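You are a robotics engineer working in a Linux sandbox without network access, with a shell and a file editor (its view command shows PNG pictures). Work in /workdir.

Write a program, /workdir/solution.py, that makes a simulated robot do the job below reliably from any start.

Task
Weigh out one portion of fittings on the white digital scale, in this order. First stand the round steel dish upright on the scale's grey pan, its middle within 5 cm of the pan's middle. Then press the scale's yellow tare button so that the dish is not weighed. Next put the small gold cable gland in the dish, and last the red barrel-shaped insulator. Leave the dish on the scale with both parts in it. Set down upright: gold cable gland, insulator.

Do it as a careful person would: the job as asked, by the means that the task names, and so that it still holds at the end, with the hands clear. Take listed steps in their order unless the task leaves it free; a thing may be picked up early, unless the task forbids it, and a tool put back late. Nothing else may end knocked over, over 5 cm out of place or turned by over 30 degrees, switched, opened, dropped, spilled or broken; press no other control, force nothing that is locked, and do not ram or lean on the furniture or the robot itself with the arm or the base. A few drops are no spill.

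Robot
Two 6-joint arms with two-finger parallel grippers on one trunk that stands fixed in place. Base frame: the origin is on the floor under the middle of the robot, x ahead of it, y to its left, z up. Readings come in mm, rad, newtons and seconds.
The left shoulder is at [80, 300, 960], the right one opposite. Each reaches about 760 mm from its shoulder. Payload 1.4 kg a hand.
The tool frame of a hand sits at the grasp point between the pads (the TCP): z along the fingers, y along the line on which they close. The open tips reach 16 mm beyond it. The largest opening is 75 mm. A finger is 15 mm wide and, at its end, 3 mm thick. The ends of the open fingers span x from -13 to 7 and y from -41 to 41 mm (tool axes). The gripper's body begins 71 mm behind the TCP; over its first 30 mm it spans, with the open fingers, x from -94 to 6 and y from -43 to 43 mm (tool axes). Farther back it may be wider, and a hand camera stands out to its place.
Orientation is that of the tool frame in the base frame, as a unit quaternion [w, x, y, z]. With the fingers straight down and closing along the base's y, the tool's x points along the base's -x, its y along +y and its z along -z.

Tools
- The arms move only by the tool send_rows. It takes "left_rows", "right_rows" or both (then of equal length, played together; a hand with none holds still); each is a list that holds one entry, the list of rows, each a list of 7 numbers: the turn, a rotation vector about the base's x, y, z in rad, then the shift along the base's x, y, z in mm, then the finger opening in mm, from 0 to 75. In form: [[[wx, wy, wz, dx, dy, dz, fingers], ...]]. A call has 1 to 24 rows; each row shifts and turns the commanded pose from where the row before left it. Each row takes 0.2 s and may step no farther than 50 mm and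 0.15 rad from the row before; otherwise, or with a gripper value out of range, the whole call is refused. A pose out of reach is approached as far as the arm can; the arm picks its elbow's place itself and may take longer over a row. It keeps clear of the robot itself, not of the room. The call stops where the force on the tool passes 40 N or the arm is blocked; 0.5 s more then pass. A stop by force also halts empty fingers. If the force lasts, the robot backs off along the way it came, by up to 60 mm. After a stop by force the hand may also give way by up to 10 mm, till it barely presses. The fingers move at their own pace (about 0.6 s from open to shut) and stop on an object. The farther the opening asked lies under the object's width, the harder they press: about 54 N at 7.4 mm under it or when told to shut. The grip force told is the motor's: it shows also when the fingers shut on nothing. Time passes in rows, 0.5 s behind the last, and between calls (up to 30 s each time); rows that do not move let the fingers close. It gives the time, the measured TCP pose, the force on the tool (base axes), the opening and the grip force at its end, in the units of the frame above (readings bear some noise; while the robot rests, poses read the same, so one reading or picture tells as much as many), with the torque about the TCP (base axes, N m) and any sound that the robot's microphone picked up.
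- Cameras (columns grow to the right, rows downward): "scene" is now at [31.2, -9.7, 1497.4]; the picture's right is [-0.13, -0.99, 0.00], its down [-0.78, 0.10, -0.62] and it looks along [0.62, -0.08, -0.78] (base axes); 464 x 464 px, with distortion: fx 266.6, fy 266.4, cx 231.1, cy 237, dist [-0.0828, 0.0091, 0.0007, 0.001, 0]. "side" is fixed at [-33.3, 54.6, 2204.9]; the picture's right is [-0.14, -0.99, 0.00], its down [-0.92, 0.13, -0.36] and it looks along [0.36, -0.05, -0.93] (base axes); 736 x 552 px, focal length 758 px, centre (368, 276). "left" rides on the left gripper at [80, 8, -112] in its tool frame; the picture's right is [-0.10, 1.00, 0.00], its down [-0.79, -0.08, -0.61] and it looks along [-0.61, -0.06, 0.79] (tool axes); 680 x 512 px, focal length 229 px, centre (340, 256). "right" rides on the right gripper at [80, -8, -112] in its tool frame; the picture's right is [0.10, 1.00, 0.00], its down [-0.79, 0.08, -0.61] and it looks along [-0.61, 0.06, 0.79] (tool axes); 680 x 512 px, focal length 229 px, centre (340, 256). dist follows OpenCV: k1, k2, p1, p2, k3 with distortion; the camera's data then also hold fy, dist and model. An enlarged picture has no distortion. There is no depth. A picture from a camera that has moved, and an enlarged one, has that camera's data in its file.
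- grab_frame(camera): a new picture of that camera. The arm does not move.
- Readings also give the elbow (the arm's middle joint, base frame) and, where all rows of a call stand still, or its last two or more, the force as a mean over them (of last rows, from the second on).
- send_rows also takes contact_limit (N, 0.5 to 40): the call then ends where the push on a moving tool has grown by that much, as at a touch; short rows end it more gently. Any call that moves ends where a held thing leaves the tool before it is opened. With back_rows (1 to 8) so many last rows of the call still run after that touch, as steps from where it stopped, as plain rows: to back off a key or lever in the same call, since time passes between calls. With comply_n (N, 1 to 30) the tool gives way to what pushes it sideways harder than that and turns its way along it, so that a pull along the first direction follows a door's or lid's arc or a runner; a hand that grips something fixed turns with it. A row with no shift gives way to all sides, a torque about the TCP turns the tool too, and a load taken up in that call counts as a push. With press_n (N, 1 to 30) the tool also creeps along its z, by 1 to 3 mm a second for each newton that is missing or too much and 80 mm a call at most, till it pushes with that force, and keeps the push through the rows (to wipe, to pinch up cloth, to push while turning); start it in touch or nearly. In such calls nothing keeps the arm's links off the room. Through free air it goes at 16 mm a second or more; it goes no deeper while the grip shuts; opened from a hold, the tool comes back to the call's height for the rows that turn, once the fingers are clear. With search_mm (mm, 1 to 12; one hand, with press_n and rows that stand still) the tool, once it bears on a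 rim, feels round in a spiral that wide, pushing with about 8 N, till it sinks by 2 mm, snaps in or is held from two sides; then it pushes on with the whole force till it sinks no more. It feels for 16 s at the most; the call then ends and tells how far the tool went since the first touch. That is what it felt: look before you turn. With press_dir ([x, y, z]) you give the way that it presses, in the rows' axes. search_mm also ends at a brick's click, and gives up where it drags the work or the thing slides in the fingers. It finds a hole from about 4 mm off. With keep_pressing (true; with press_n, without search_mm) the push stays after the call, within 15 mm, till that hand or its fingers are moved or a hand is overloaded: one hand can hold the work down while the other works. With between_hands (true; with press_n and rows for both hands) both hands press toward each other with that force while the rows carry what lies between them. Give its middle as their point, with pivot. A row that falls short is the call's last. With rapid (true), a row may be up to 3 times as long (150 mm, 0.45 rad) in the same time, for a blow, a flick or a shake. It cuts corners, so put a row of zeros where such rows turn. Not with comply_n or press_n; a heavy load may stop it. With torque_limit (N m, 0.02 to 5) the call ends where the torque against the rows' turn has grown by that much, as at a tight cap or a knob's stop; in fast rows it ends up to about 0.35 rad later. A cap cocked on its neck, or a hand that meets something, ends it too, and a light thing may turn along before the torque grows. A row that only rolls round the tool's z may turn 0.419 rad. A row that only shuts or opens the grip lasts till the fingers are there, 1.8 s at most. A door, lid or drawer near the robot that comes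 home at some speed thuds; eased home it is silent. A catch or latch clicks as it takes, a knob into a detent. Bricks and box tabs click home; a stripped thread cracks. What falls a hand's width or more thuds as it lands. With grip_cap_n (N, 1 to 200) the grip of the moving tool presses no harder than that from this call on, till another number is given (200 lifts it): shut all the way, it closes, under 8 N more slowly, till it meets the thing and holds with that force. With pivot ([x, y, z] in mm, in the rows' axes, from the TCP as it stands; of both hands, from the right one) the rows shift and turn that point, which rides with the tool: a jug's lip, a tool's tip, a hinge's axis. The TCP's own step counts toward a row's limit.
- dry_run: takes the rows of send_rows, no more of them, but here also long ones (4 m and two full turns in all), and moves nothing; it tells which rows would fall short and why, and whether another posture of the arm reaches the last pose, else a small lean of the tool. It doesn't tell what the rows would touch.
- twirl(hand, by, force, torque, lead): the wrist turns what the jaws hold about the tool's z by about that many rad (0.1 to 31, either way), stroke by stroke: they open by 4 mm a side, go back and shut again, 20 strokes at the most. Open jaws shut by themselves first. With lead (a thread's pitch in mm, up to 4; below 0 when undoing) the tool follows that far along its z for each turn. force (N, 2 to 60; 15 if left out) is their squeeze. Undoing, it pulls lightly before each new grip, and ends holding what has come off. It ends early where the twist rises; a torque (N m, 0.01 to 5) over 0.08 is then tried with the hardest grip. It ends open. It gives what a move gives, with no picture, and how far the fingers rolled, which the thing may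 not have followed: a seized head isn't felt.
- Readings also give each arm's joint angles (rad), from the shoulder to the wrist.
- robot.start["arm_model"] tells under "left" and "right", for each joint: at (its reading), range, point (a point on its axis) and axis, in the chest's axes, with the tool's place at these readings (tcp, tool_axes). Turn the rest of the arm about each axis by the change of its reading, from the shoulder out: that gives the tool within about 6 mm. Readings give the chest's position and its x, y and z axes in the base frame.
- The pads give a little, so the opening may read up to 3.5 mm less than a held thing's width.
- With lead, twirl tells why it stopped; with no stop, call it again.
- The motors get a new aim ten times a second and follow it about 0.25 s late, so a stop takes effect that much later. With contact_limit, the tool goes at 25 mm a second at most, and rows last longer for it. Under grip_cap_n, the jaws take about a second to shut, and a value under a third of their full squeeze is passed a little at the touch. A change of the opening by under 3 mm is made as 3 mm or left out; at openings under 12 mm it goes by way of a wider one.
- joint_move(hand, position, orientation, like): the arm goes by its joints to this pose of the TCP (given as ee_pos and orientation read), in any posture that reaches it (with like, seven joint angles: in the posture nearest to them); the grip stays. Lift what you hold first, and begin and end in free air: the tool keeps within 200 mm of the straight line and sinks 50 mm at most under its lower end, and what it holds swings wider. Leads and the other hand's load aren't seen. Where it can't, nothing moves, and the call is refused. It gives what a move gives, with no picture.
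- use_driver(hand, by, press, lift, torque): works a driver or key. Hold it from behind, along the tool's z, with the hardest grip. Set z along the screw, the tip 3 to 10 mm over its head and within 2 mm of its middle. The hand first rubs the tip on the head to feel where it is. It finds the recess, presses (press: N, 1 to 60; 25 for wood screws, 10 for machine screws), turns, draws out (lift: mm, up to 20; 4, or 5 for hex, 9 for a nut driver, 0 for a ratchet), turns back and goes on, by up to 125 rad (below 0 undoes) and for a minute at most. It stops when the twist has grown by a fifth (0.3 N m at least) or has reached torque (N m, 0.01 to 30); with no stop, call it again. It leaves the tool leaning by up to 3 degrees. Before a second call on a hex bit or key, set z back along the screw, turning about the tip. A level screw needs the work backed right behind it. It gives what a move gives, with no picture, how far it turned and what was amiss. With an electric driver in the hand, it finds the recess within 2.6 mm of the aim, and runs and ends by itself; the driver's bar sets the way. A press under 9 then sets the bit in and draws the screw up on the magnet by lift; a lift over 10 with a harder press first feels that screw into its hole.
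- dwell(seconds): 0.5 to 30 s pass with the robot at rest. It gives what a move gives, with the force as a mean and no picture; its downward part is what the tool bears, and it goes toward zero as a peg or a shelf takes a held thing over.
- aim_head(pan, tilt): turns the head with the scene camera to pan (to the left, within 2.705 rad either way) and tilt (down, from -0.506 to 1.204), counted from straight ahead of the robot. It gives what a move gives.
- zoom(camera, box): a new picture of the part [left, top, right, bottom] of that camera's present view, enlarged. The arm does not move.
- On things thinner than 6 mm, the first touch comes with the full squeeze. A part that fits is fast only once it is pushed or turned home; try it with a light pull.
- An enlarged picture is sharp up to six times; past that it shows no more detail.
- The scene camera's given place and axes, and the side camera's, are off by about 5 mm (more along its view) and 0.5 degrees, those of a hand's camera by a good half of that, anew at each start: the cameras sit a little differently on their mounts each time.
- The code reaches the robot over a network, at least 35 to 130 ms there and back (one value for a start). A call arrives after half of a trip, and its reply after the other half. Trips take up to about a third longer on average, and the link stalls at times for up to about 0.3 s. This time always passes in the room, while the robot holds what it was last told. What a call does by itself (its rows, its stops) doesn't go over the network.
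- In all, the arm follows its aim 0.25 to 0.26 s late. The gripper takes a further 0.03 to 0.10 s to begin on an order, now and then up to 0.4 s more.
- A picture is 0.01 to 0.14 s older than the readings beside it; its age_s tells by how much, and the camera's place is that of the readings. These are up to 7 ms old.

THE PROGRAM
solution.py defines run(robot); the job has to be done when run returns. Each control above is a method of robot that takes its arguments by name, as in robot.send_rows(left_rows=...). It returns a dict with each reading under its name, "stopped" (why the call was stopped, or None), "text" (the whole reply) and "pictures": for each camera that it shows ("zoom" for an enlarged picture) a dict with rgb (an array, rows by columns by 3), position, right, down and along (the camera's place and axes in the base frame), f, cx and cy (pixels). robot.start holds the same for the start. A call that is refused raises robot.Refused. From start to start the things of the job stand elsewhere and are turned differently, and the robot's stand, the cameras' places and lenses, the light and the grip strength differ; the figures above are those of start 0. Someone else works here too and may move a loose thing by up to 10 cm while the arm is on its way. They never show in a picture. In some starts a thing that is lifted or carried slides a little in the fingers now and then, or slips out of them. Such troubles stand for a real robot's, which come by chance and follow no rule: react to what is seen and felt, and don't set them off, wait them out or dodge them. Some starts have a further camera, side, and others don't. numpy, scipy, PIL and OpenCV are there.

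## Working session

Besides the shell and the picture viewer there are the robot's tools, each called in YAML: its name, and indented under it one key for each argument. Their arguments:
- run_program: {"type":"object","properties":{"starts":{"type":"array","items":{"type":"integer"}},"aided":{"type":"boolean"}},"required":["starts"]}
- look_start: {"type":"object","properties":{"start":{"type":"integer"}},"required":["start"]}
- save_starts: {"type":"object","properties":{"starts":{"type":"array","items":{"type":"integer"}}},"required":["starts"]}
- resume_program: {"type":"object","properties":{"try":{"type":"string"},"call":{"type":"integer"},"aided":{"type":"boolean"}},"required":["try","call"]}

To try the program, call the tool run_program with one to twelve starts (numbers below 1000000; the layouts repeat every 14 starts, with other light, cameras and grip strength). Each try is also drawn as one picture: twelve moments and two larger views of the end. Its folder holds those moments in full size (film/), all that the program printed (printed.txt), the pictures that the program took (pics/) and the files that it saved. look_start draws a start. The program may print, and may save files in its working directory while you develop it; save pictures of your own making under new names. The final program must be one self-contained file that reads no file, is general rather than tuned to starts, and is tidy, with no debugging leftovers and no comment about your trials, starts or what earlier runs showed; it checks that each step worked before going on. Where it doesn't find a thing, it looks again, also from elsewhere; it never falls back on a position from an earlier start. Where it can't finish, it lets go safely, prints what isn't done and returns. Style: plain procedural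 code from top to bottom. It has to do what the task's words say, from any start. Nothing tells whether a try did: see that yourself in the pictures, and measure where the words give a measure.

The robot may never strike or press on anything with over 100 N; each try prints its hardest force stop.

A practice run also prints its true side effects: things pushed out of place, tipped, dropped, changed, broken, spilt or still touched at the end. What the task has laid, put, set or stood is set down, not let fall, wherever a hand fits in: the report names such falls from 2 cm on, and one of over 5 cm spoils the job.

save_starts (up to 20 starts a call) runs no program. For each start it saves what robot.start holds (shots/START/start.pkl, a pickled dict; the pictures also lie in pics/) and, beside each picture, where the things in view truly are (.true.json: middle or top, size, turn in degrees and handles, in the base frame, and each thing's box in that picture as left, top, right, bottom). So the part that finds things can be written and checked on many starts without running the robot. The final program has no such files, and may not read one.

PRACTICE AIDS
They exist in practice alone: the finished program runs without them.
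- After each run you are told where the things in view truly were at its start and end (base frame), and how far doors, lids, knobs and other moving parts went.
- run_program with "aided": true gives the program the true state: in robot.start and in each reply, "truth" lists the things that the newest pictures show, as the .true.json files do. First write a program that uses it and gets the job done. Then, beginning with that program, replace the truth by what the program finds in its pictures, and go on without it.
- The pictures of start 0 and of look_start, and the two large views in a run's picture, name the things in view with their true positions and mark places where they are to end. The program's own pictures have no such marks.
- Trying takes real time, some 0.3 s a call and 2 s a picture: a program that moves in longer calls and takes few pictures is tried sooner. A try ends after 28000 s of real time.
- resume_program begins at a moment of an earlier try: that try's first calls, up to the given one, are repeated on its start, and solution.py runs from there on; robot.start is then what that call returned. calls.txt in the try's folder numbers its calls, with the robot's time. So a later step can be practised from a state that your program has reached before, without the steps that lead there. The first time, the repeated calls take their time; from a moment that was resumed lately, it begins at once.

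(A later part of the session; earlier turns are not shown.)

```bash
cd /workdir && cat src/10_head.py src/20_motion.py
```

```text
"""Weigh out one portion of fittings: dish on the scale, tare, then gland and insulator into the dish.

The scale's front panel is the landmark for everything. The head camera places the things
relative to it, and each hand camera uses it to learn where its hand truly is.
Lengths are in mm, in the base frame. A pose of a hand is a pair (position, rotation matrix).
A place of a thing is a pair (middle of its underside, direction from there to its top).
"""
import cv2
import numpy as np
from scipy import ndimage
from scipy.optimize import least_squares
from scipy.spatial import cKDTree
from scipy.spatial.transform import Rotation

STEPS = {"dish": "stand the dish on the pan", "tare": "tare the scale",
         "gland": "stand the gland in the dish", "insulator": "stand the insulator in the dish"}
UP = np.array([0.0, 0.0, 1.0])
SIDE = {"left": 1, "right": -1}
COUNTER_Z = 860.0

# The arm: the place of its upright axis, its links, and its wrist's middle in tool axes.
ARM_X, ARM_Y, SHOULDER_Z, SHOULDER_OUT = 60.0, 300.0, 960.0, 20.0
UPPER_ARM, FOREARM, FOREARM_KINK, WRIST_LINK = 264.0, 252.2, 0.240, 74.0
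WRIST = np.array([-44.0, 0.0, -166.3])
FINGERTIPS = np.array([[6.0, -38.8, 16.0], [6.0, 38.8, 16.0]])
HAND_CAMERA = np.array([80.0, 0.0, -112.0])
PRESS_POINT = np.array([-4.0, 0.0, 16.0])
OPEN = 75.0
JOINT_STIFFNESS = np.array([80.0, 80.0, 80.0, 10.0, 10.0, 10.0]) * 1000

# The scale, from the point of the counter under the middle of its front: x inward, y left, z up.
PAN = np.array([160.0, 0.0, 97.0])
BUTTON = np.array([-11.0, -25.0, 54.0])
BUTTON_BLOB = np.array([-6.4, -25.0, 54.0])
SCREWS = np.array([[-0.5, y, z] for y in (138.0, -138.0) for z in (19.9, 71.4)])
FRAME_X, FRAME_Y, FRAME_Z = -1.9, (3.0, 138.0), (28.5, 62.5)
SCALE_BOXES = [((45, -125, 0), (275, 125, 97)), ((0, -150, 0), (300, 150, 82)),
               ((-22, -115, 10), (0, -80, 46)), ((-11, -37, 42), (0, -13, 66))]

# The dish. The parts are stacks of (radius, bottom, top) with a ring-shaped mark on one or both ends.
RIM_RADIUS, RIM_Z, FLOOR_RADIUS, FLOOR_Z, WALL_FLARE = 75.0, 42.0, 64.0, 14.0, np.radians(20)
PARTS = {
    "gland": {"stack": [(10, 0, 8), (13.2, 8, 14), (10, 14, 20), (12.5, 20, 35)], "mark": (0.0, 4.6), "ends": (1, -1),
              "radius": 14.0, "height": 35.0, "lying": 12.0, "hold": 25.0, "shallow": 10.0, "spread": 32.0},
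    "insulator": {"stack": [(17.7, 0, 7), (19.9, 7, 29), (17.7, 29, 40)], "mark": (3.0, 5.6), "ends": (1,),
                  "radius": 21.0, "height": 40.0, "lying": 18.0, "hold": 25.0, "shallow": 5.0, "spread": 26.0},
}
WEIGHTS = {"dish": 3.2, "gland": 0.8, "insulator": 1.0}
WIDTHS = {"dish": (1.0, 8.0), "gland": (16.0, 40.0), "insulator": (29.0, 46.0)}
NO_LOAD = np.zeros(3), np.zeros(3)
TRANSIT_Z = COUNTER_Z + 192


class Trouble(Exception):
    """A step did not go as planned and has to be tried again."""


class Stuck(Exception):
    """The job cannot go on."""


# ---------------------------------------------------------------- geometry

def turn(vector):
    return Rotation.from_rotvec(vector).as_matrix()


def turn_between(start, end):
    return Rotation.from_matrix(end @ start.T).as_rotvec()


def yaw(angle):
    return turn(np.multiply.outer(angle, UP))


def level(angle):
    """Level unit vector(s) at this azimuth."""
    return np.stack([np.cos(angle), np.sin(angle), np.zeros_like(angle)], -1)


def leaning(heading, tilt):
    """Tool rotation(s) with the fingers closing level and leaning by tilt from straight down."""
    return yaw(heading) @ turn(np.multiply.outer(np.pi - tilt, [0.0, 1.0, 0.0]))


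def grid(*axes):
    return [a.ravel() for a in np.meshgrid(*axes, indexing="ij")]


def apart(points, other):
    """Level distance(s)."""
    return np.linalg.norm((points - other)[..., :2], axis=-1)


def ramp(values, middle, width):
    """A soft step from 0 to 1."""
    return np.clip((values - middle) / width + 0.5, 0, 1)


def on_scale(scale, points):
    return scale[0] + np.asarray(points, float) @ scale[1].T


def tipped_to(axis):
    """A rotation that takes the upright to this axis."""
    return yaw(np.arctan2(axis[1], axis[0])) @ turn([0.0, np.arccos(np.clip(axis[2], -1, 1)), 0.0])


def resting(name, spot, axis):
    """The place of a part that rests with its middle above this spot."""
    part = PARTS[name]
    half = part["height"] / 2
    return spot + (half * abs(axis[2]) + part["lying"] * np.hypot(*axis[:2])) * UP - half * axis, axis


def middle(name, place):
    return place[0] + place[1] * (PARTS[name]["height"] if name in PARTS else RIM_Z) / 2


# ---------------------------------------------------------------- the arm and its errors

def arm_base(hand):
    return np.array([ARM_X, SIDE[hand] * ARM_Y, SHOULDER_Z])


def azimuth(hand, point):
    offset = point - arm_base(hand)
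    return np.arctan2(offset[..., 1], offset[..., 0])


def posture(hand, position, rotation):
    """Joint angles for the pose(s), and by how many rad the tightest joint is within its range."""
    wrist = position + rotation @ WRIST - arm_base(hand)
    swing = np.arctan2(wrist[..., 1], wrist[..., 0])
    local = yaw(-swing) @ rotation
    pitch = np.arctan2(local[..., 0, 2], local[..., 2, 2]) % (2 * np.pi)
    sideways = -np.arcsin(np.clip(local[..., 1, 2], -1, 1))
    roll = np.arctan2(local[..., 1, 0], local[..., 1, 1])
    out = np.hypot(wrist[..., 0], wrist[..., 1]) - SHOULDER_OUT - WRIST_LINK * np.sin(pitch)
    high = wrist[..., 2] - WRIST_LINK * np.cos(pitch)
    bend = np.arccos(np.clip((out ** 2 + high ** 2 - UPPER_ARM ** 2 - FOREARM ** 2)
                             / (2 * UPPER_ARM * FOREARM), -1, 1))
    shoulder = np.arctan2(out, high) - np.arctan2(FOREARM * np.sin(bend), UPPER_ARM + FOREARM * np.cos(bend))
    nod = pitch - shoulder - bend - FOREARM_KINK
    room = np.min([1.6 - abs(swing), shoulder + 0.9, 1.9 - shoulder, bend - 0.27, 2.7 - bend,
                   1.45 - abs(nod), 1.35 - abs(sideways), 1.95 - abs(roll)], 0)
    return np.stack([swing, shoulder, bend, nod, sideways, roll], -1), room


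def pose_from(hand, angles):
    swing, shoulder, bend, nod, sideways, roll = angles
    pitches = np.cumsum([shoulder, bend, FOREARM_KINK + nod])
    links = np.array([UPPER_ARM, FOREARM, WRIST_LINK])
    wrist = arm_base(hand) + (SHOULDER_OUT + links @ np.sin(pitches)) * level(swing) + links @ np.cos(pitches) * UP
    rotation = yaw(swing) @ turn([0, pitches[2], 0]) @ turn([sideways, 0, 0]) @ yaw(roll)
    return wrist - rotation @ WRIST, rotation


def error_basis(hand, position, rotation):
    """The tool's turn and shift (rows) per joint offset, base shift and tool error (columns)."""
    (swing, shoulder, bend, nod, _, _), _ = posture(hand, position, rotation)
    ahead, across = level(swing), level(swing + np.pi / 2)
    pitch = shoulder + bend + FOREARM_KINK + nod
    top = arm_base(hand) + SHOULDER_OUT * ahead
    elbow = top + UPPER_ARM * (np.sin(shoulder) * ahead + np.cos(shoulder) * UP)
    wrist = position + rotation @ WRIST
    joints = [(arm_base(hand), UP), (top, across), (elbow, across),
              (wrist - WRIST_LINK * (np.sin(pitch) * ahead + np.cos(pitch) * UP), across),
              (wrist, np.cos(pitch) * ahead - np.sin(pitch) * UP), (wrist, rotation[:, 2])]
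    columns = [np.r_[axis, np.cross(axis, position - point)] for point, axis in joints]
    columns += [np.r_[0, 0, 0, axis] for axis in np.r_[np.eye(3), rotation.T]]
    columns += [np.r_[axis, 0, 0, 0] for axis in rotation.T]
    return np.array(columns).T


def braced(hand, pose, force, point=(0, 0, 0)):
    """The command under which the soft joints hold this pose and exert a force at a point (in tool axes)."""
    torques = np.r_[np.cross(pose[1] @ point, force), force] @ error_basis(hand, *pose)[:, :6]
    return pose_from(hand, posture(hand, *pose)[0] + torques / JOINT_STIFFNESS)


ERROR_SPREAD = np.array([0.015, 0.012, 0.012, 0.03, 0.03, 0.03] + [7.0] * 3 + [2.0] * 3 + [0.012] * 3)
PLAY = np.array([0.003] * 3 + [0.9] * 3)


def hand_error(job, hand, position, rotation):
    """Turn about the TCP and shift from a pose as read to the true one, by the panel views so far."""
    weight, evidence = np.diag(ERROR_SPREAD ** -2), np.zeros(len(ERROR_SPREAD))
    for basis, error, information in job["views"][hand]:
        weight = weight + basis.T @ information @ basis
        evidence = evidence + basis.T @ information @ error
    return error_basis(hand, position, rotation) @ np.linalg.solve(weight, evidence)


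def read_pose(job, hand):
    w, x, y, z = job["now"][hand + "_orientation"]
    return np.array(job["now"][hand + "_ee_pos"], float), Rotation.from_quat([x, y, z, w]).as_matrix()


def true_pose(job, hand):
    position, rotation = read_pose(job, hand)
    error = hand_error(job, hand, position, rotation)
    return position + error[3:], turn(error[:3]) @ rotation


def as_read(job, hand, position, rotation):
    """What the readings show when the tool truly has this pose."""
    read = position, rotation
    for _ in range(3):
        error = hand_error(job, hand, *read)
        read = position - error[3:], turn(-error[:3]) @ rotation
    return read


# ---------------------------------------------------------------- moving

def within_reach(hand, position, rotation, bend=0.27):
    """The pose, drawn in until the elbow has this bend, and leaned forward as far as the wrist needs."""
    heading = azimuth(hand, position)
    tries = position - np.arange(0, 200, 1.0)[:, None] * level(heading)
    for lean in np.radians(np.arange(0, 120, 1.5)):
        leaned = turn(-lean * level(heading + np.pi / 2)) @ rotation
        angles, _ = posture(hand, tries, leaned)
        k = np.argmax(angles[:, 2] > bend)
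        if angles[k, 2] > bend and angles[k, 3] < 1.52:
            break
    return tries[k], leaned


def route(hand, start, end, step):
    """Poses from start to end, swinging about the arm's base, with a soft start and stop."""
    base = arm_base(hand)
    ends = np.array([np.r_[azimuth(hand, position), apart(position, base), position[2] - base[2],
                           posture(hand, position, rotation)[0]] for position, rotation in (start, end)])
    change = ends[1] - ends[0]
    length = np.linalg.norm(change[1:3]) + abs(change[0]) * ends[:, 1].max()
    angle = abs(change[3]) + np.linalg.norm([change[4:7].sum(), change[7], change[8]])
    count = int(np.ceil(1.5 * max(length / step, angle / min(0.12, step / 150), 0.1)))
    poses = []
    for t in np.arange(1, count + 1) / count:
        swing, out, high, *angles = ends[0] + t * t * (3 - 2 * t) * change
        poses.append(within_reach(hand, base + out * level(swing) + high * UP, pose_from(hand, angles)[1]))
    return poses


def play(job, hand, poses, **options):
    """Lead the commanded pose through these poses. Returns why the robot stopped early, or None."""
    rows = []
    for position, rotation in poses:
        shift, twist = position - job["aim"][hand][0], turn_between(job["aim"][hand][1], rotation)
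        count = int(np.ceil(max(np.linalg.norm(shift) / 48, np.linalg.norm(twist) / 0.14, 0.1)))
        rows += [[float(v) for v in np.r_[twist / count, shift / count, job["grip"][hand]]]] * count
        job["aim"][hand] = position, rotation
    for first in range(0, len(rows), 24):
        job["now"] = job["robot"].send_rows(**{hand + "_rows": [rows[first:first + 24]]}, **options)
        if job["now"]["stopped"]:
            job["aim"][hand] = read_pose(job, hand)
            return job["now"]["stopped"]
        if "out of reach" in job["now"]["text"]:
            job["aim"][hand] = braced(hand, read_pose(job, hand), *job["load"][hand])
            return "out of reach"
    return None


def travel(job, hand, *poses, step=35.0):
    """Go through true poses in free air."""
    path = [job["aim"][hand]]
    for pose in poses:
        target = within_reach(hand, *as_read(job, hand, *pose))
        path += route(hand, path[-1], braced(hand, target, *job["load"][hand]), step)
    stopped = play(job, hand, path[1:])
    if stopped:
        raise Trouble(f"the {hand} hand was stopped: {stopped}")


def nudge(job, hand, shift, twist=(0, 0, 0), step=10.0, **options):
    """Shift and turn the commanded pose along a straight line."""
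    position, rotation = job["aim"][hand]
    count = int(np.ceil(max(np.linalg.norm(shift) / step, np.linalg.norm(twist) / 0.06, 0.1)))
    shares = np.arange(1, count + 1) / count
    return play(job, hand, [(position + s * np.asarray(shift), turn(s * np.asarray(twist)) @ rotation)
                            for s in shares], **options)


def settle(job, hand, position, rotation, within=1.5, short=6.0):
    """Go straight to a near true pose and work off the lag of the soft joints. It may touch down so far short."""
    target = within_reach(hand, *as_read(job, hand, position, rotation))
    for _ in range(10):
        now = read_pose(job, hand)
        shift, twist = target[0] - now[0], turn_between(now[1], target[1])
        if np.linalg.norm(shift) < within and np.linalg.norm(twist) < 0.012:
            return
        if np.linalg.norm(job["aim"][hand][0] - braced(hand, now, *job["load"][hand])[0]) > 25:
            if np.linalg.norm(shift) > short:
                raise Trouble(f"the {hand} hand is held up")
            return
        stopped = nudge(job, hand, shift, twist)
        if stopped:
            raise Trouble(f"the {hand} hand was stopped: {stopped}")


def set_grip(job, hand, opening, **options):
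    job["grip"][hand] = opening
    play(job, hand, [job["aim"][hand]] * 4, **options)
    return job["now"][hand + "_finger_gap"]


def raised(hand, pose, height):
    """The pose at another height, with the elbow no straighter than it is."""
    bend = np.clip(posture(hand, *pose)[0][2], 0.27, 0.75)
    return within_reach(hand, np.r_[pose[0][:2], height], pose[1], bend)


def hover(job, hand, pose, step=35.0):
    """Rise, cross above everything and come down to this pose."""
    here = true_pose(job, hand)
    travel(job, hand, raised(hand, here, max(here[0][2], TRANSIT_Z)),
           raised(hand, pose, max(pose[0][2], TRANSIT_Z)), pose, step=step)


def relax(job, hand):
    """Take the spring out of the joints by commanding the pose that the tool has."""
    position, rotation = read_pose(job, hand)
    nudge(job, hand, position - job["aim"][hand][0], turn_between(job["aim"][hand][1], rotation))


def park(job, hand, outward=0.45):
    """Lift the hand and take it out of the head camera's way."""
    heading = SIDE[hand] * outward
    rest = arm_base(hand) + 260 * level(heading) + 110 * UP, leaning(heading, np.radians(45))
    here = true_pose(job, hand)
    if np.linalg.norm(here[0] - rest[0]) > 25:
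        travel(job, hand, raised(hand, here, max(here[0][2], TRANSIT_Z)), rest)
```

```bash
cd /workdir && cat src/60_steps.py
```

```text
# ---------------------------------------------------------------- taking and setting down

def holds(job, plan):
    least, most = WIDTHS[plan["name"]]
    return least < job["now"][plan["hand"] + "_finger_gap"] < most


def check_hold(job, plan):
    if not holds(job, plan):
        raise Trouble(f"the {plan['name']} is not in the {plan['hand']} hand")


def take(job, plan):
    """Approach a thing under the hand camera's guidance, grip it and lift it."""
    name, hand, rotation, offset = plan["name"], plan["hand"], plan["rotation"], plan["offset"]
    surveyed, axis = job["things"][name]
    calibrate(job, hand)
    job["grip"][hand] = plan["opening"]
    hover(job, hand, (surveyed + offset + 60 * UP, rotation))
    first = sighted(job, hand, name, surveyed, 0.52)
    travel(job, hand, (first + offset + 30 * plan["way"], rotation), step=12)
    settle(job, hand, first + offset + 30 * plan["way"], rotation, 3.5)
    foot = sighted(job, hand, name, first, 0.52)
    if name == "dish":
        foot = (first + foot) / 2
    settle(job, hand, foot + offset, rotation)
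    set_grip(job, hand, 0)
    job["held"] = dict(plan, foot=foot, put_rotation=rotation, into_dish=False)
    check_hold(job, plan)
    if apart(plan["foot"], surveyed) < 80:
        plan["foot"] = plan["foot"] + foot - surveyed
    job["load"][hand] = WEIGHTS[name] * UP, rotation.T @ (middle(name, (-offset, axis)))
    job["lifted"].add(name)
    job["laid"][name] = UP
    travel(job, hand, (foot + offset + 45 * UP, rotation), step=12)
    check_hold(job, plan)


def carry(job, plan, there):
    """Bring the held thing to this pose, climbing on the way as gently as the things around allow."""
    name, hand = plan["name"], plan["hand"]
    ring = (54 if name == "dish" else 0) * level(np.arange(12) * np.pi / 6) @ plan["rotation"]
    balls = np.r_[finger_balls(job["now"][hand + "_finger_gap"]), body_balls(hand),
                  np.c_[job["load"][hand][1] + ring, np.full(len(ring), 26)]]
    here = true_pose(job, hand)
    above = raised(hand, here, max(here[0][2], there[0][2]))
    for top in route(hand, above, there, 25)[::-1] + [above]:
        poses = [np.array(column) for column in zip(here, *route(hand, here, top, 10))]
        gaps = clearance(job, *poses, balls, without(job["things"], name))
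        if gaps.min() > min(18, gaps[0] - 1):
            break
    travel(job, hand, top, there, step=22)
    check_hold(job, plan)


def set_down(job, plan):
    """Carry the held thing to its place, lower it until it bears there, let go and draw back."""
    name, hand, rotation = plan["name"], plan["hand"], plan["put_rotation"]
    carried = rotation @ plan["rotation"].T
    position = plan["foot"] + carried @ plan["offset"]
    height = position[2] + 45
    if plan["into_dish"]:
        height = max(TRANSIT_Z, job["things"]["dish"][0][2] + RIM_Z + 55 - (rotation @ HAND_CAMERA)[2])
    elif name in PARTS or position[2] < COUNTER_Z + PAN[2]:
        height = TRANSIT_Z
    carry(job, plan, raised(hand, (position, rotation), height))
    if plan["into_dish"]:
        dish = job["things"]["dish"][0]
        position = position + 0.7 * (sighted(job, hand, "dish", dish, 0.42) - dish)
    travel(job, hand, (position + 22 * UP, rotation), step=12)
    settle(job, hand, position + 10 * UP, rotation, 3, short=12)
    check_hold(job, plan)
    job["lifted"].discard(name)
    settle(job, hand, position + 4 * UP, rotation, 2, short=18)
    weight, centre = job["load"][hand]
    low = within_reach(hand, *as_read(job, hand, position - UP, rotation))
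    play(job, hand, [braced(hand, low, force * UP, centre) for force in np.linspace(weight[2], -2.0, 10)])
    relax(job, hand)
    set_grip(job, hand, job["now"][hand + "_finger_gap"] + 14)
    job["held"], job["load"][hand] = None, NO_LOAD
    job["laid"][name] = carried @ job["things"][name][1]
    job["things"][name] = plan["foot"], job["laid"][name]
    travel(job, hand, (position + 35 * (carried @ plan["way"] if name == "dish" else UP), rotation), step=10)


def clear_hands(job):
    """Put back whatever is still held, and take both hands out of the way."""
    plan = job["held"]
    if plan is not None and holds(job, plan):
        set_down(job, plan)
    job["held"] = None
    for hand in SIDE:
        job["load"][hand] = NO_LOAD
        park(job, hand)


def let_go(job):
    """Last resort: lower whatever is still held until it touches, open the hand and lift it."""
    plan = job["held"]
    if plan is not None and holds(job, plan):
        hand = plan["hand"]
        nudge(job, hand, (COUNTER_Z - job["aim"][hand][0][2]) * UP, contact_limit=6)
        set_grip(job, hand, plan["opening"])
        nudge(job, hand, 70 * UP)


# ---------------------------------------------------------------- the steps of the job

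def out_of_reach(job, name):
    """Give up on a thing. One that has fallen may well be in its place already, so that is looked at first."""
    if name not in job["lifted"]:
        raise Stuck(f"no hand can bring the {name} to its place")
    job["lifted"].discard(name)
    raise Trouble(f"no hand can take the fallen {name}")


def stand_dish(job):
    plan = plan_dish(job, *pan_spots(job))
    if plan is None:
        out_of_reach(job, "dish")
    if not any(in_dish(job, name) for name in PARTS):
        job["tared"] = False
    take(job, plan)
    set_down(job, plan)


def tare(job):
    """Push the button with the shut fingertips, harder and harder until it clicks, and read the display."""
    plan = plan_press(job)
    if plan is None:
        raise Stuck("no hand can get at the tare button")
    hand, position, rotation = plan["hand"], plan["position"], plan["rotation"]
    inward = job["scale"][1][:, 0]
    calibrate(job, hand)
    job["grip"][hand] = 0
    hover(job, hand, (position - 18 * inward + 45 * UP, rotation))
    hand_view(job, hand)
    settle(job, hand, position - 18 * inward, rotation, 3)
    hand_view(job, hand)
    settle(job, hand, position - 7 * inward, rotation)
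    pose = as_read(job, hand, position + 2 * inward, rotation)
    for force in (3, 6, 9, 12, 16, 20, 25):
        if play(job, hand, [braced(hand, pose, force * inward, PRESS_POINT)]) or "click" in str(job["now"].get("heard")):
            break
    play(job, hand, [braced(hand, pose, rest * inward, PRESS_POINT) for rest in np.linspace(force, 0, 4)])
    nudge(job, hand, -20 * inward)
    park(job, hand)
    job["tared"] = shows_zero(job)
    if not job["tared"]:
        raise Trouble("the display does not read zero")


def move_part(job, name):
    """Stand the part in the dish or, if one grip cannot do that, bring it one grip nearer to it."""
    plans = [plan_part(job, name, [], spare) for spare in (24.0, 12.0)]
    if not any(plan and plan["cost"] < 85 for plan in plans):
        stops = counter_stops(job, name)
        plans.append(next(filter(None, (plan_part(job, name, stops, spare) for spare in (24.0, 12.0, 5.0))), None))
    if not any(plans):
        out_of_reach(job, name)
    plan = min(filter(None, plans), key=lambda found: found["cost"])
    take(job, plan)
    set_down(job, plan)


def steps_left(job):
    """What remains to be done, in order, going by the last survey. What fell into its place is not yet set down."""
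    things, pan = job["things"], on_scale(job["scale"], PAN)
    placed = "dish" in things and np.linalg.norm(things["dish"][0] - pan) < 45
    done = {"dish": placed, "tare": job["tared"]}
    done.update({name: "dish" in things and in_dish(job, name) and things[name][1][2] > 0.9 for name in PARTS})
    return [step for step in done if not done[step] or step in job["lifted"]]


def get_bearings(job):
    """Find the scale and the counter's edge, note the empty scale's display, and see what stands where."""
    for outward, y in ((0.45, 0.0), (1.1, -150.0), (1.1, 150.0)):
        for hand in SIDE:
            park(job, hand, outward)
        aim_head(job, np.array([520.0, y, COUNTER_Z]))
        camera = find_scale(job)
        if camera is not None:
            break
    else:
        raise Stuck("the scale is nowhere to be seen")
    job["zero"] = display_ink(camera, job["scale"])
    job["front"] = counter_front(job)
    survey(job)
    job["clutter"] = find_clutter(job)


def run(robot):
    job = {"robot": robot, "now": robot.start, "views": {hand: [] for hand in SIDE}, "mount": {},
           "grip": {hand: OPEN for hand in SIDE}, "load": {hand: NO_LOAD for hand in SIDE},
           "things": {}, "laid": {}, "doubted": [], "held": None, "lifted": set(), "tared": False}
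    job["aim"] = {hand: read_pose(job, hand) for hand in SIDE}
    left = list(STEPS)
    try:
        get_bearings(job)
        for rounds_left in range(16, -1, -1):
            try:
                clear_hands(job)
                survey(job)
                search(job, "dish")
                left = steps_left(job)
                if left and left[0] in PARTS:
                    search(job, left[0])
                    left = steps_left(job)
                if not left or not rounds_left:
                    break
                if left[0] == "dish":
                    stand_dish(job)
                elif left[0] == "tare":
                    tare(job)
                else:
                    move_part(job, left[0])
            except Trouble as trouble:
                print(f"Trying again: {trouble}.")
    except (Stuck, Trouble, robot.Refused) as reason:
        print(f"Giving up: {reason}.")
    let_go(job)
    print("Not done: " + "; ".join(STEPS[step] for step in left) + "." if left else "The job is done.")
```

```bash
cd /workdir && cat src/30_plan.py src/50_survey.py
```

```text
# ---------------------------------------------------------------- planning

def finger_balls(opening):
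    """Balls (x, y, z, radius) in tool axes that outline both fingers."""
    corners = np.array([[5, 1.5, 14.5, 1.5], [-4, 1.5, 14.5, 1.5], [-20, 3, -5, 3], [-52, 5, -35, 5],
                        [-92, 7, -56, 7], [0, 24, -56, 7], [3, 3.5, -10, 3.5], [5, 1.5, 14.5, 1.5],
                        [4, 3, -10, 3], [2, 5, -56, 5]])
    balls = np.concatenate([np.linspace(a, b, 2 + int(np.linalg.norm(a - b) / 9))[1:]
                            for a, b in zip(corners, corners[1:])])
    balls[:, 1] += opening / 2
    return np.concatenate([balls, balls * [1, -1, 1, 1]])


def body_balls(hand):
    """Balls in tool axes that outline the gripper's body, its camera and the wrist."""
    balls = [[x, y, -82, 14] for x in (-80, -44, -8) for y in (-34, 0, 34)]
    balls += [[-44, 0, z, 36] for z in (-115, -150, -190, -230)]
    balls += [[x, SIDE[hand] * 8, -122, 7] for x in (10, 25, 40, 55, 70)]
    return np.array(balls + [[86, SIDE[hand] * 8, -119, 17]], float)


def box_distance(points, low, high):
    beyond = np.maximum(np.subtract(low, points), np.subtract(points, high))
    return np.linalg.norm(np.maximum(beyond, 0), axis=-1) + np.minimum(beyond.max(-1), 0)


def post_distance(aside, above):
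    return np.hypot(np.maximum(aside, 0), np.maximum(above, 0)) + np.minimum(np.maximum(aside, above), 0)


def free_space(job, points, things):
    """Distance from points to the counter, the scale, other clutter and the given things."""
    local = (points - job["scale"][0]) @ job["scale"][1]
    distances = [local[..., 2], post_distance(points[..., 0] - 170, points[..., 2] - 900)]
    distances += [box_distance(local, *box) for box in SCALE_BOXES]
    if job["clutter"] is not None:
        distances.append(post_distance(job["clutter"].query(points[..., :2])[0] - 3, local[..., 2] - 55))
    for name, (foot, axis) in things.items():
        high = (points - foot) @ axis
        out = np.linalg.norm(points - foot - high[..., None] * axis, axis=-1)
        if name == "dish":
            wall = np.array([np.sin(WALL_FLARE), np.cos(WALL_FLARE)])
            from_rim = np.stack([out - RIM_RADIUS + 3, high - RIM_Z + 2], -1)
            distances.append(np.linalg.norm(from_rim - np.minimum(from_rim @ wall, 0)[..., None] * wall, axis=-1) - 2)
            distances.append(post_distance(out - FLOOR_RADIUS, high - FLOOR_Z))
        else:
            half = PARTS[name]["height"] / 2
            distances.append(post_distance(out - PARTS[name]["radius"], abs(high - half) - half))
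    return np.min(distances, 0)


def clearance(job, positions, rotations, balls, things):
    points = positions[:, None] + np.einsum("nij,kj->nki", rotations, balls[:, :3])
    return (free_space(job, points, things) - balls[:, 3]).min(1)


def pose_cost(job, hand, positions, rotations, opening, things, taken=None, lift=15.0):
    """How awkward each pose is: near a joint's end or near something. Infinite where it will not do.

    The fingers may touch the thing named by taken."""
    angles, room = posture(hand, positions, rotations)
    room = np.minimum(room, posture(hand, positions + lift * UP, rotations)[1] + 0.02)
    cost = np.full(len(room), np.inf)
    fine = room > 0.05
    if fine.any():
        swept = np.r_[finger_balls(opening), [[0, 0, z, 3] for z in (10, -10, -30, -50)]]
        fingers = clearance(job, positions[fine], rotations[fine], swept, without(things, taken))
        body = clearance(job, positions[fine], rotations[fine], body_balls(hand), things)
        cost[fine] = np.where((fingers > 3) & (body > 4),
                              6 * np.exp(-room[fine] / 0.15) + 12 * np.exp(-fingers / 4) + 10 * np.exp(-body / 7)
                              + 0.5 * angles[fine, 4] ** 2 + 0.1 * angles[fine, 5] ** 2, np.inf)
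    return cost


def without(things, name):
    return {other: place for other, place in things.items() if other != name}


def rim_grasp(bearing, slant, flip):
    """Tool pose(s) from the dish's foot for a pinch on its wall, with the fingers slanting along the rim."""
    outward = level(bearing)
    up_wall = np.sin(WALL_FLARE) * outward + np.cos(WALL_FLARE) * UP
    closing = flip * (np.cos(WALL_FLARE) * outward - np.sin(WALL_FLARE) * UP)
    rotation = np.stack([np.cross(closing, -up_wall), closing, -up_wall], -1) @ turn([0.0, -slant, 0.0])
    return (RIM_RADIUS - 4) * outward + RIM_Z * UP - 5 * up_wall, rotation, up_wall


def pan_spots(job):
    """Spots for the dish on the pan, with their costs. The middle is best, but the parts have to get there too."""
    centre = on_scale(job["scale"], PAN)
    angle, distance = grid(np.radians(np.arange(0, 360, 20.0)), [12.0, 22.0, 29.0, 35.0])
    feet = np.r_[[centre], centre + distance[:, None] * level(angle)]
    reach = np.min([apart(feet, arm_base(hand)) for hand in SIDE], 0)
    return feet, (apart(feet, centre) / 25) ** 2 + 0.15 * np.maximum(reach - 610, 0)


def plan_dish(job, feet, penalties):
    """The best way to take the dish and stand it at one of these feet, or None."""
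    things = job["things"]
    bearings = np.radians(np.arange(0, 360, 7.5))
    which, bearing = grid(np.arange(len(feet)), bearings)
    best = None
    for hand in SIDE:
        for slant, flip in zip(*grid(np.radians(np.r_[0:45:9, 45:61:3]), [1, -1])):
            offset, rotation, up_wall = rim_grasp(bearings, slant, flip)
            take = pose_cost(job, hand, things["dish"][0] + offset, rotation, 30, things, "dish", 45)
            if not np.isfinite(take.min()):
                continue
            put_offset, put_rotation, _ = rim_grasp(bearing, slant, flip)
            put = penalties[which] + pose_cost(job, hand, feet[which] + put_offset, put_rotation, 20,
                                               without(things, "dish"))
            i, k = take.argmin(), put.argmin()
            cost = take[i] + put[k]
            if np.isfinite(cost) and (best is None or cost < best["cost"]):
                best = {"cost": cost, "name": "dish", "hand": hand, "opening": 30.0, "offset": offset[i],
                        "rotation": rotation[i], "way": up_wall[i], "foot": feet[which[k]],
                        "put_rotation": put_rotation[k], "into_dish": False}
    return best


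def in_dish(job, name):
    things = job["things"]
    return name in things and apart(middle(name, things[name]), things["dish"][0]) < FLOOR_RADIUS


def dish_spots(job, name):
    """Spots for a part in the dish, with their costs: apart from the other part or from where that will go."""
    part = PARTS[name]
    floor = job["things"]["dish"][0] + FLOOR_Z * UP
    angle, share = grid(np.radians(np.arange(0, 360, 20.0)), [0.4, 0.75, 1.0])
    feet = np.r_[[floor], floor + part["spread"] * share[:, None] * level(angle)]
    other, = set(PARTS) - {name}
    if in_dish(job, other):
        rival = middle(other, job["things"][other])
    else:
        hand = min(SIDE, key=lambda h: apart(floor, arm_base(h)))
        rival = floor - PARTS[other]["spread"] * level(azimuth(hand, floor))
    gap = apart(feet, rival) - part["radius"] - PARTS[other]["radius"]
    return feet, 12 * np.exp(-gap / 6) + apart(feet, floor) / 50


def part_grips(name, upright):
    """The ways to hold a part, as tool poses from its foot: across it at every slant, and by its ends.

    One that has fallen over is held nearer the fingertips, and may be held near either end."""
    part = PARTS[name]
    tilts = np.radians(np.arange(-180, 180, 3.0))
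    heights, tilts = grid([part["hold"]] if upright else [part["hold"], part["height"] - part["hold"]], tilts)
    rotations = np.r_[leaning(0 * tilts, tilts), turn([[np.pi / 2, 0, 0], [-np.pi / 2, 0, 0]])]
    heights = np.r_[heights, [part["height"] / 2] * 2]
    return heights[:, None] * UP - (0.0 if upright else part["shallow"]) * rotations[:, :, 2], rotations


def grip_costs(job, hand, name, place, grips, spare, lift):
    """For each grip on a part at this place: the cost of the best tool pose, and that pose's turn of the part."""
    frames = tipped_to(place[1]) @ yaw(np.radians(np.arange(0, 360, 6.0)))
    positions, rotations = place[0] + np.einsum("sij,gj->gsi", frames, grips[0]), frames @ grips[1][:, None]
    usable = (rotations[..., 2, 2] < -0.3) & (abs(rotations[..., 2, 1]) < 0.25)
    cost = np.full(usable.shape, np.inf)
    cost[usable] = 60 * rotations[usable][:, 2, 1] ** 2 + pose_cost(
        job, hand, positions[usable], rotations[usable], 2 * PARTS[name]["radius"] + spare,
        dict(job["things"], **{name: place}), name, lift)
    return cost.min(1), frames[cost.argmin(1)]


def plan_part(job, name, stops, spare):
    """The first move of the best way to stand a part in the dish, or None.

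    On the way it may be put down at some of the stops, to be taken anew with another grip or hand."""
    start = job["things"][name]
    grips = part_grips(name, start[1][2] > 0.9)
    feet, penalties = dish_spots(job, name)
    places = [start] + stops + [(foot, UP) for foot in feet]
    count = 1 + len(stops)
    tables = [[grip_costs(job, hand, name, place, grips, *((spare, 25) if k < count else (8, 10))) for hand in SIDE]
              for k, place in enumerate(places)]
    costs = np.array([[cost for cost, _ in row] for row in tables])
    axes = grips[1][:, 2]
    askew = np.degrees(np.arccos(np.clip(axes @ axes.T, -1, 1)))
    alike = (askew < 16) & (np.linalg.norm(grips[0][:, None] - grips[0], axis=-1) < 4)
    askew = np.where(alike, askew + (askew / 5) ** 2, np.inf)
    to_go = np.r_[np.full(count, np.inf), penalties]
    for _ in range(3):
        arrive = costs[1:] + to_go[1:, None, None]
        carry = arrive.min(0)[:, None] + askew
        total = costs[:count] + carry.min(2) + 30
        to_go[:count] = total.min((1, 2))
    if not np.isfinite(to_go[0]):
        return None
    h, grip = np.unravel_index(total[0].argmin(), total[0].shape)
    put_grip = carry[h, grip].argmin()
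    k = 1 + arrive[:, h, put_grip].argmin()
    frame = tables[0][h][1][grip]
    put_rotation = tables[k][h][1][put_grip] @ grips[1][put_grip]
    spot = middle(name, places[k]) - middle(name, resting(name, np.zeros(3), places[k][1]))
    return {"cost": to_go[0] + 24 - spare, "name": name, "hand": list(SIDE)[h],
            "opening": 2 * PARTS[name]["radius"] + spare, "offset": frame @ grips[0][grip],
            "rotation": frame @ grips[1][grip], "way": UP, "foot": resting(name, spot, put_rotation @ axes[grip])[0],
            "put_rotation": put_rotation, "into_dish": k >= count}


def plan_press(job):
    """The best hand and rotation for pushing the button in with the shut fingertips, or None."""
    inward = job["scale"][1][:, 0]
    aside, tilt = grid(np.radians(np.arange(-20, 21, 5.0)), np.radians(np.arange(48, 69, 2.0)))
    rotations = leaning(np.arctan2(inward[1], inward[0]) + aside, tilt)
    touch = on_scale(job["scale"], BUTTON) - rotations @ PRESS_POINT
    best = None
    for hand in SIDE:
        cost = np.max([pose_cost(job, hand, touch - back * inward, rotations, 0, job["things"], lift=60)
                       for back in (12, 22)], 0) + (aside / 0.3) ** 2 + ((tilt - np.radians(62)) / 0.25) ** 2
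        if np.isfinite(cost.min()) and (best is None or cost.min() < best["cost"]):
            best = {"cost": cost.min(), "hand": hand, "rotation": rotations[cost.argmin()],
                    "position": touch[cost.argmin()]}
    return best


# ---------------------------------------------------------------- finding the things

def find(job, camera, name, near, reach):
    """The best fit of a thing in this picture, and its place. The dish is sought within reach of a point."""
    if name in PARTS:
        return find_part(job, camera, name)
    pan = on_scale(job["scale"], PAN)
    fits = [fit_rim(camera, np.r_[near[:2], COUNTER_Z], reach)]
    if apart(pan, near) < reach + 150:
        fits.append(fit_rim(camera, pan, 120))
    fit, foot = max(fits, key=lambda found: found[0] * in_view(camera, found[1] + RIM_Z * UP))
    return fit, (foot, UP)


def look_for(job, name, near):
    """The thing's place if a close view from the head shows it about there, else None."""
    for _ in range(2):
        fit, place = find(job, head_view(job, near, 110), name, near, 75)
        if fit < (0.45 if name == "dish" else 0.55):
            return None
        before, near = near, middle(name, place)
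        if apart(near, before) < 30:
            break
    return place


def survey(job):
    """Find the things from the head: first where they are expected, then in the dish, then all over the counter."""
    expected, things, tiles = job["things"], {}, []
    job["things"] = things
    for name in ("dish", *PARTS):
        place = look_for(job, name, middle(name, expected[name])) if name in expected else None
        if place is None and "dish" in things and job["tared"]:
            place = look_for(job, name, middle("dish", things["dish"]))
        if place is None:
            tiles = tiles or [(head_view(job, tile, 260), tile) for tile in counter_tiles()]
            finds = [find(job, camera, name, tile, 270) for camera, tile in tiles]
            for fit, rough in sorted(finds, key=lambda found: -found[0]):
                if place is None and fit > (0.35 if name == "dish" else 0.2):
                    place = look_for(job, name, middle(name, rough))
        if place is not None:
            things[name] = place


def search(job, name):
    """Make sure that a thing's place is known: if need be look with the arms aside, then from the hands."""
    if name not in job["things"]:
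        for hand in SIDE:
            park(job, hand, outward=1.1)
        survey(job)
    for hand in SIDE:
        for heading in SIDE[hand] * np.radians([-50, -15, 25]):
            if name in job["things"]:
                break
            calibrate(job, hand)
            job["grip"][hand] = OPEN
            above = arm_base(hand) + 370 * level(heading) + 130 * UP
            hover(job, hand, within_reach(hand, above, leaning(heading, np.radians(25))))
            fit, place = find(job, hand_view(job, hand), name, above + 130 * level(heading), 200)
            if fit > 0.6:
                job["things"][name] = place
        park(job, hand)
    if name not in job["things"]:
        raise Stuck(f"the {name} is nowhere to be seen")


def counter_map(job, kind, heights):
    """A grid of spots on the counter, and how much the head sees this kind of colour at these heights above each."""
    x, y = np.meshgrid(np.arange(220, 651, 5.0), np.arange(-600, 601, 5.0), indexing="ij")
    spots = np.stack([x, y, 0 * x + COUNTER_Z], -1)
    points = spots + np.multiply.outer(heights, UP)[:, None, None]
    cameras = [head_view(job, tile, 260) for tile in counter_tiles()]
    seen = [in_view(camera, points) * sample(camera, points, colour_maps(camera)[kind]) for camera in cameras]
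    return spots, np.max(seen, 0).min(0)


def counter_front(job):
    """The x at which the counter's wood ends on the robot's side."""
    spots, wood = counter_map(job, "wood", [0.0])
    gaps = (wood[:, 60:-60].mean(1) < 0.3) & (spots[:, 0, 0] < job["scale"][0][0] - 60)
    return np.r_[220.0, spots[gaps, 0, 0]].max()


def find_clutter(job):
    """The spots that the terminal blocks stand on, or None."""
    spots, orange = counter_map(job, "orange", [8.0, 25.0, 42.0])
    taken = (orange > 0.5) & (spots[..., 0] > job["front"])
    for name, place in job["things"].items():
        taken &= apart(spots, middle(name, place)) > (RIM_RADIUS + 10 if name == "dish" else 30)
    return cKDTree(spots[taken][:, :2]) if taken.any() else None


def counter_stops(job, name):
    """Places on bare counter, spread along it, where a part can be put down between two grips."""
    spots, wood = counter_map(job, "wood", [0.0])
    bare = ndimage.median_filter(wood > 0.5, 3) & (spots[..., 0] > job["front"])
    room = 5 * ndimage.distance_transform_edt(np.pad(bare, 1))[1:-1, 1:-1]
    reach = np.min([apart(spots, arm_base(hand)) for hand in SIDE], 0)
    merit = np.where(room > 50, np.minimum(room, 110) - np.maximum(reach - 420, 0), -np.inf)
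    chosen = []
    for y in np.arange(-360, 361, 120):
        near = np.where(abs(spots[..., 1] - y) < 50, merit, -np.inf)
        if np.isfinite(near.max()):
            chosen.append(spots[np.unravel_index(near.argmax(), near.shape)])
    own = middle(name, job["things"][name])
    if own[2] < COUNTER_Z + 25 and own[0] > job["front"] + 50:
        chosen.append(np.r_[own[:2], COUNTER_Z])
    axes = [UP] if job["things"][name][1][2] > 0.9 else [UP, *level(np.radians(np.arange(0, 360, 30.0)))]
    return [resting(name, spot, axis) for spot in chosen for axis in axes]


def sighted(job, hand, name, foot, least):
    """Where the hand's own camera sees the thing that should be at this foot.

    If it does not see it there, the head has to look again. Should that confirm the place, the job goes on."""
    camera = hand_view(job, hand)
    if in_dish(job, name) and camera["position"][2] < job["things"]["dish"][0][2] + RIM_Z + 25:
        return foot
    if name in PARTS:
        fit, seen = follow_part(job, camera, name, (foot, job["things"][name][1]))
    else:
        fit, seen = fit_rim(camera, foot, 24, 12)
    doubtful = fit < least or np.linalg.norm(seen - foot) > (12 if name in PARTS else 24)
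    if doubtful and not any(np.linalg.norm(foot - earlier) < 6 for earlier in job["doubted"]):
        job["doubted"].append(foot)
        raise Trouble(f"the {name} is not where it was seen")
    return seen if fit >= least else foot
```

```bash
cd /workdir && ls runs | tail -15; cat runs/012_start9/printed.txt | head -30; grep -n "left the tool\|on purpose" runs/012_start9/log.txt | cut -c1-220; grep -n "left the tool\|on purpose" runs/012_start3/log.txt | cut -c1-220
```

```text
011_start1
011_start2
011_start3
011_start4
011_start6
012_start0
012_start1
012_start10
012_start11
012_start2
012_start3
012_start4
012_start5
012_start8
012_start9
Trying again: the right hand was stopped: stopped in row 10 (right hand): the held thing left the tool; the commanded pose is now the measured one.
Trying again: the right hand was stopped: stopped in row 7 (right hand): the held thing left the tool; the commanded pose is now the measured one.
Trying again: the right hand was stopped: stopped in row 7 (right hand): the held thing left the tool; the commanded pose is now the measured one.
Trying again: let go on purpose.
Trying again: no hand can take the fallen gland.
Giving up: no hand can bring the gland to its place.
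Not done: stand the gland in the dish; stand the insulator in the dish.
120:      #46 t57.4 r 24 true [477.1  72.2 997. ] lag [-153.5  262.8  -72.8] [ 0.2  1.3 29.8] F [-0.1, 1.2, -0.8] gap 0.0 39.0 stopped in row 10 (right hand): the held thing left the tool; the commanded pose is now the m
121:    !  carry Trouble('the right hand was stopped: stopped in row 10 (right hand): the held thing left the tool; the commanded pose is now the measured one')
122:  !  set_down Trouble('the right hand was stopped: stopped in row 10 (right hand): the held thing left the tool; the commanded pose is now the measured one')
123:!  stand_dish Trouble('the right hand was stopped: stopped in row 10 (right hand): the held thing left the tool; the commanded pose is now the measured one')
288:    #112 t162.8 r 7 true [ 429.3 -212.2  927.8] lag [-3.1 -1.1 -5.6] [-0.4  1.  -0.1] F [0.2, -1.0, -1.6] gap 0.0 36.6 stopped in row 7 (right hand): the held thing left the tool; the commanded pose is now the measur
289:  !  take Trouble('the right hand was stopped: stopped in row 7 (right hand): the held thing left the tool; the commanded pose is now the measured one')
290:!  move_part Trouble('the right hand was stopped: stopped in row 7 (right hand): the held thing left the tool; the commanded pose is now the measured one')
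341:    #126 t185.4 r 7 true [ 434.8 -209.9  927.3] lag [-2.4  0.3 -5.8] [-0.   0.7 -0. ] F [-0.3, -0.1, -0.2] gap 0.0 34.6 stopped in row 7 (right hand): the held thing left the tool; the commanded pose is now the measu
342:  !  take Trouble('the right hand was stopped: stopped in row 7 (right hand): the held thing left the tool; the commanded pose is now the measured one')
343:!  move_part Trouble('the right hand was stopped: stopped in row 7 (right hand): the held thing left the tool; the commanded pose is now the measured one')
403:    !  carry Trouble('let go on purpose')
404:  !  set_down Trouble('let go on purpose')
405:!  move_part Trouble('let go on purpose')
116:    !  carry Trouble('let go on purpose')
117:  !  set_down Trouble('let go on purpose')
118:!  stand_dish Trouble('let go on purpose')
375:    #148 t242.8 r 8 true [452.8  14.2 927. ] lag [-0.1 -0.6 -9.6] [-0.5  0.7  0. ] F [-0.2, 0.6, -0.2] gap 0.0 45.5 stopped in row 8 (right hand): the held thing left the tool; the commanded pose is now the measured 
376:  !  take Trouble('the right hand was stopped: stopped in row 8 (right hand): the held thing left the tool; the commanded pose is now the measured one')
377:!  move_part Trouble('the right hand was stopped: stopped in row 8 (right hand): the held thing left the tool; the commanded pose is now the measured one')
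```

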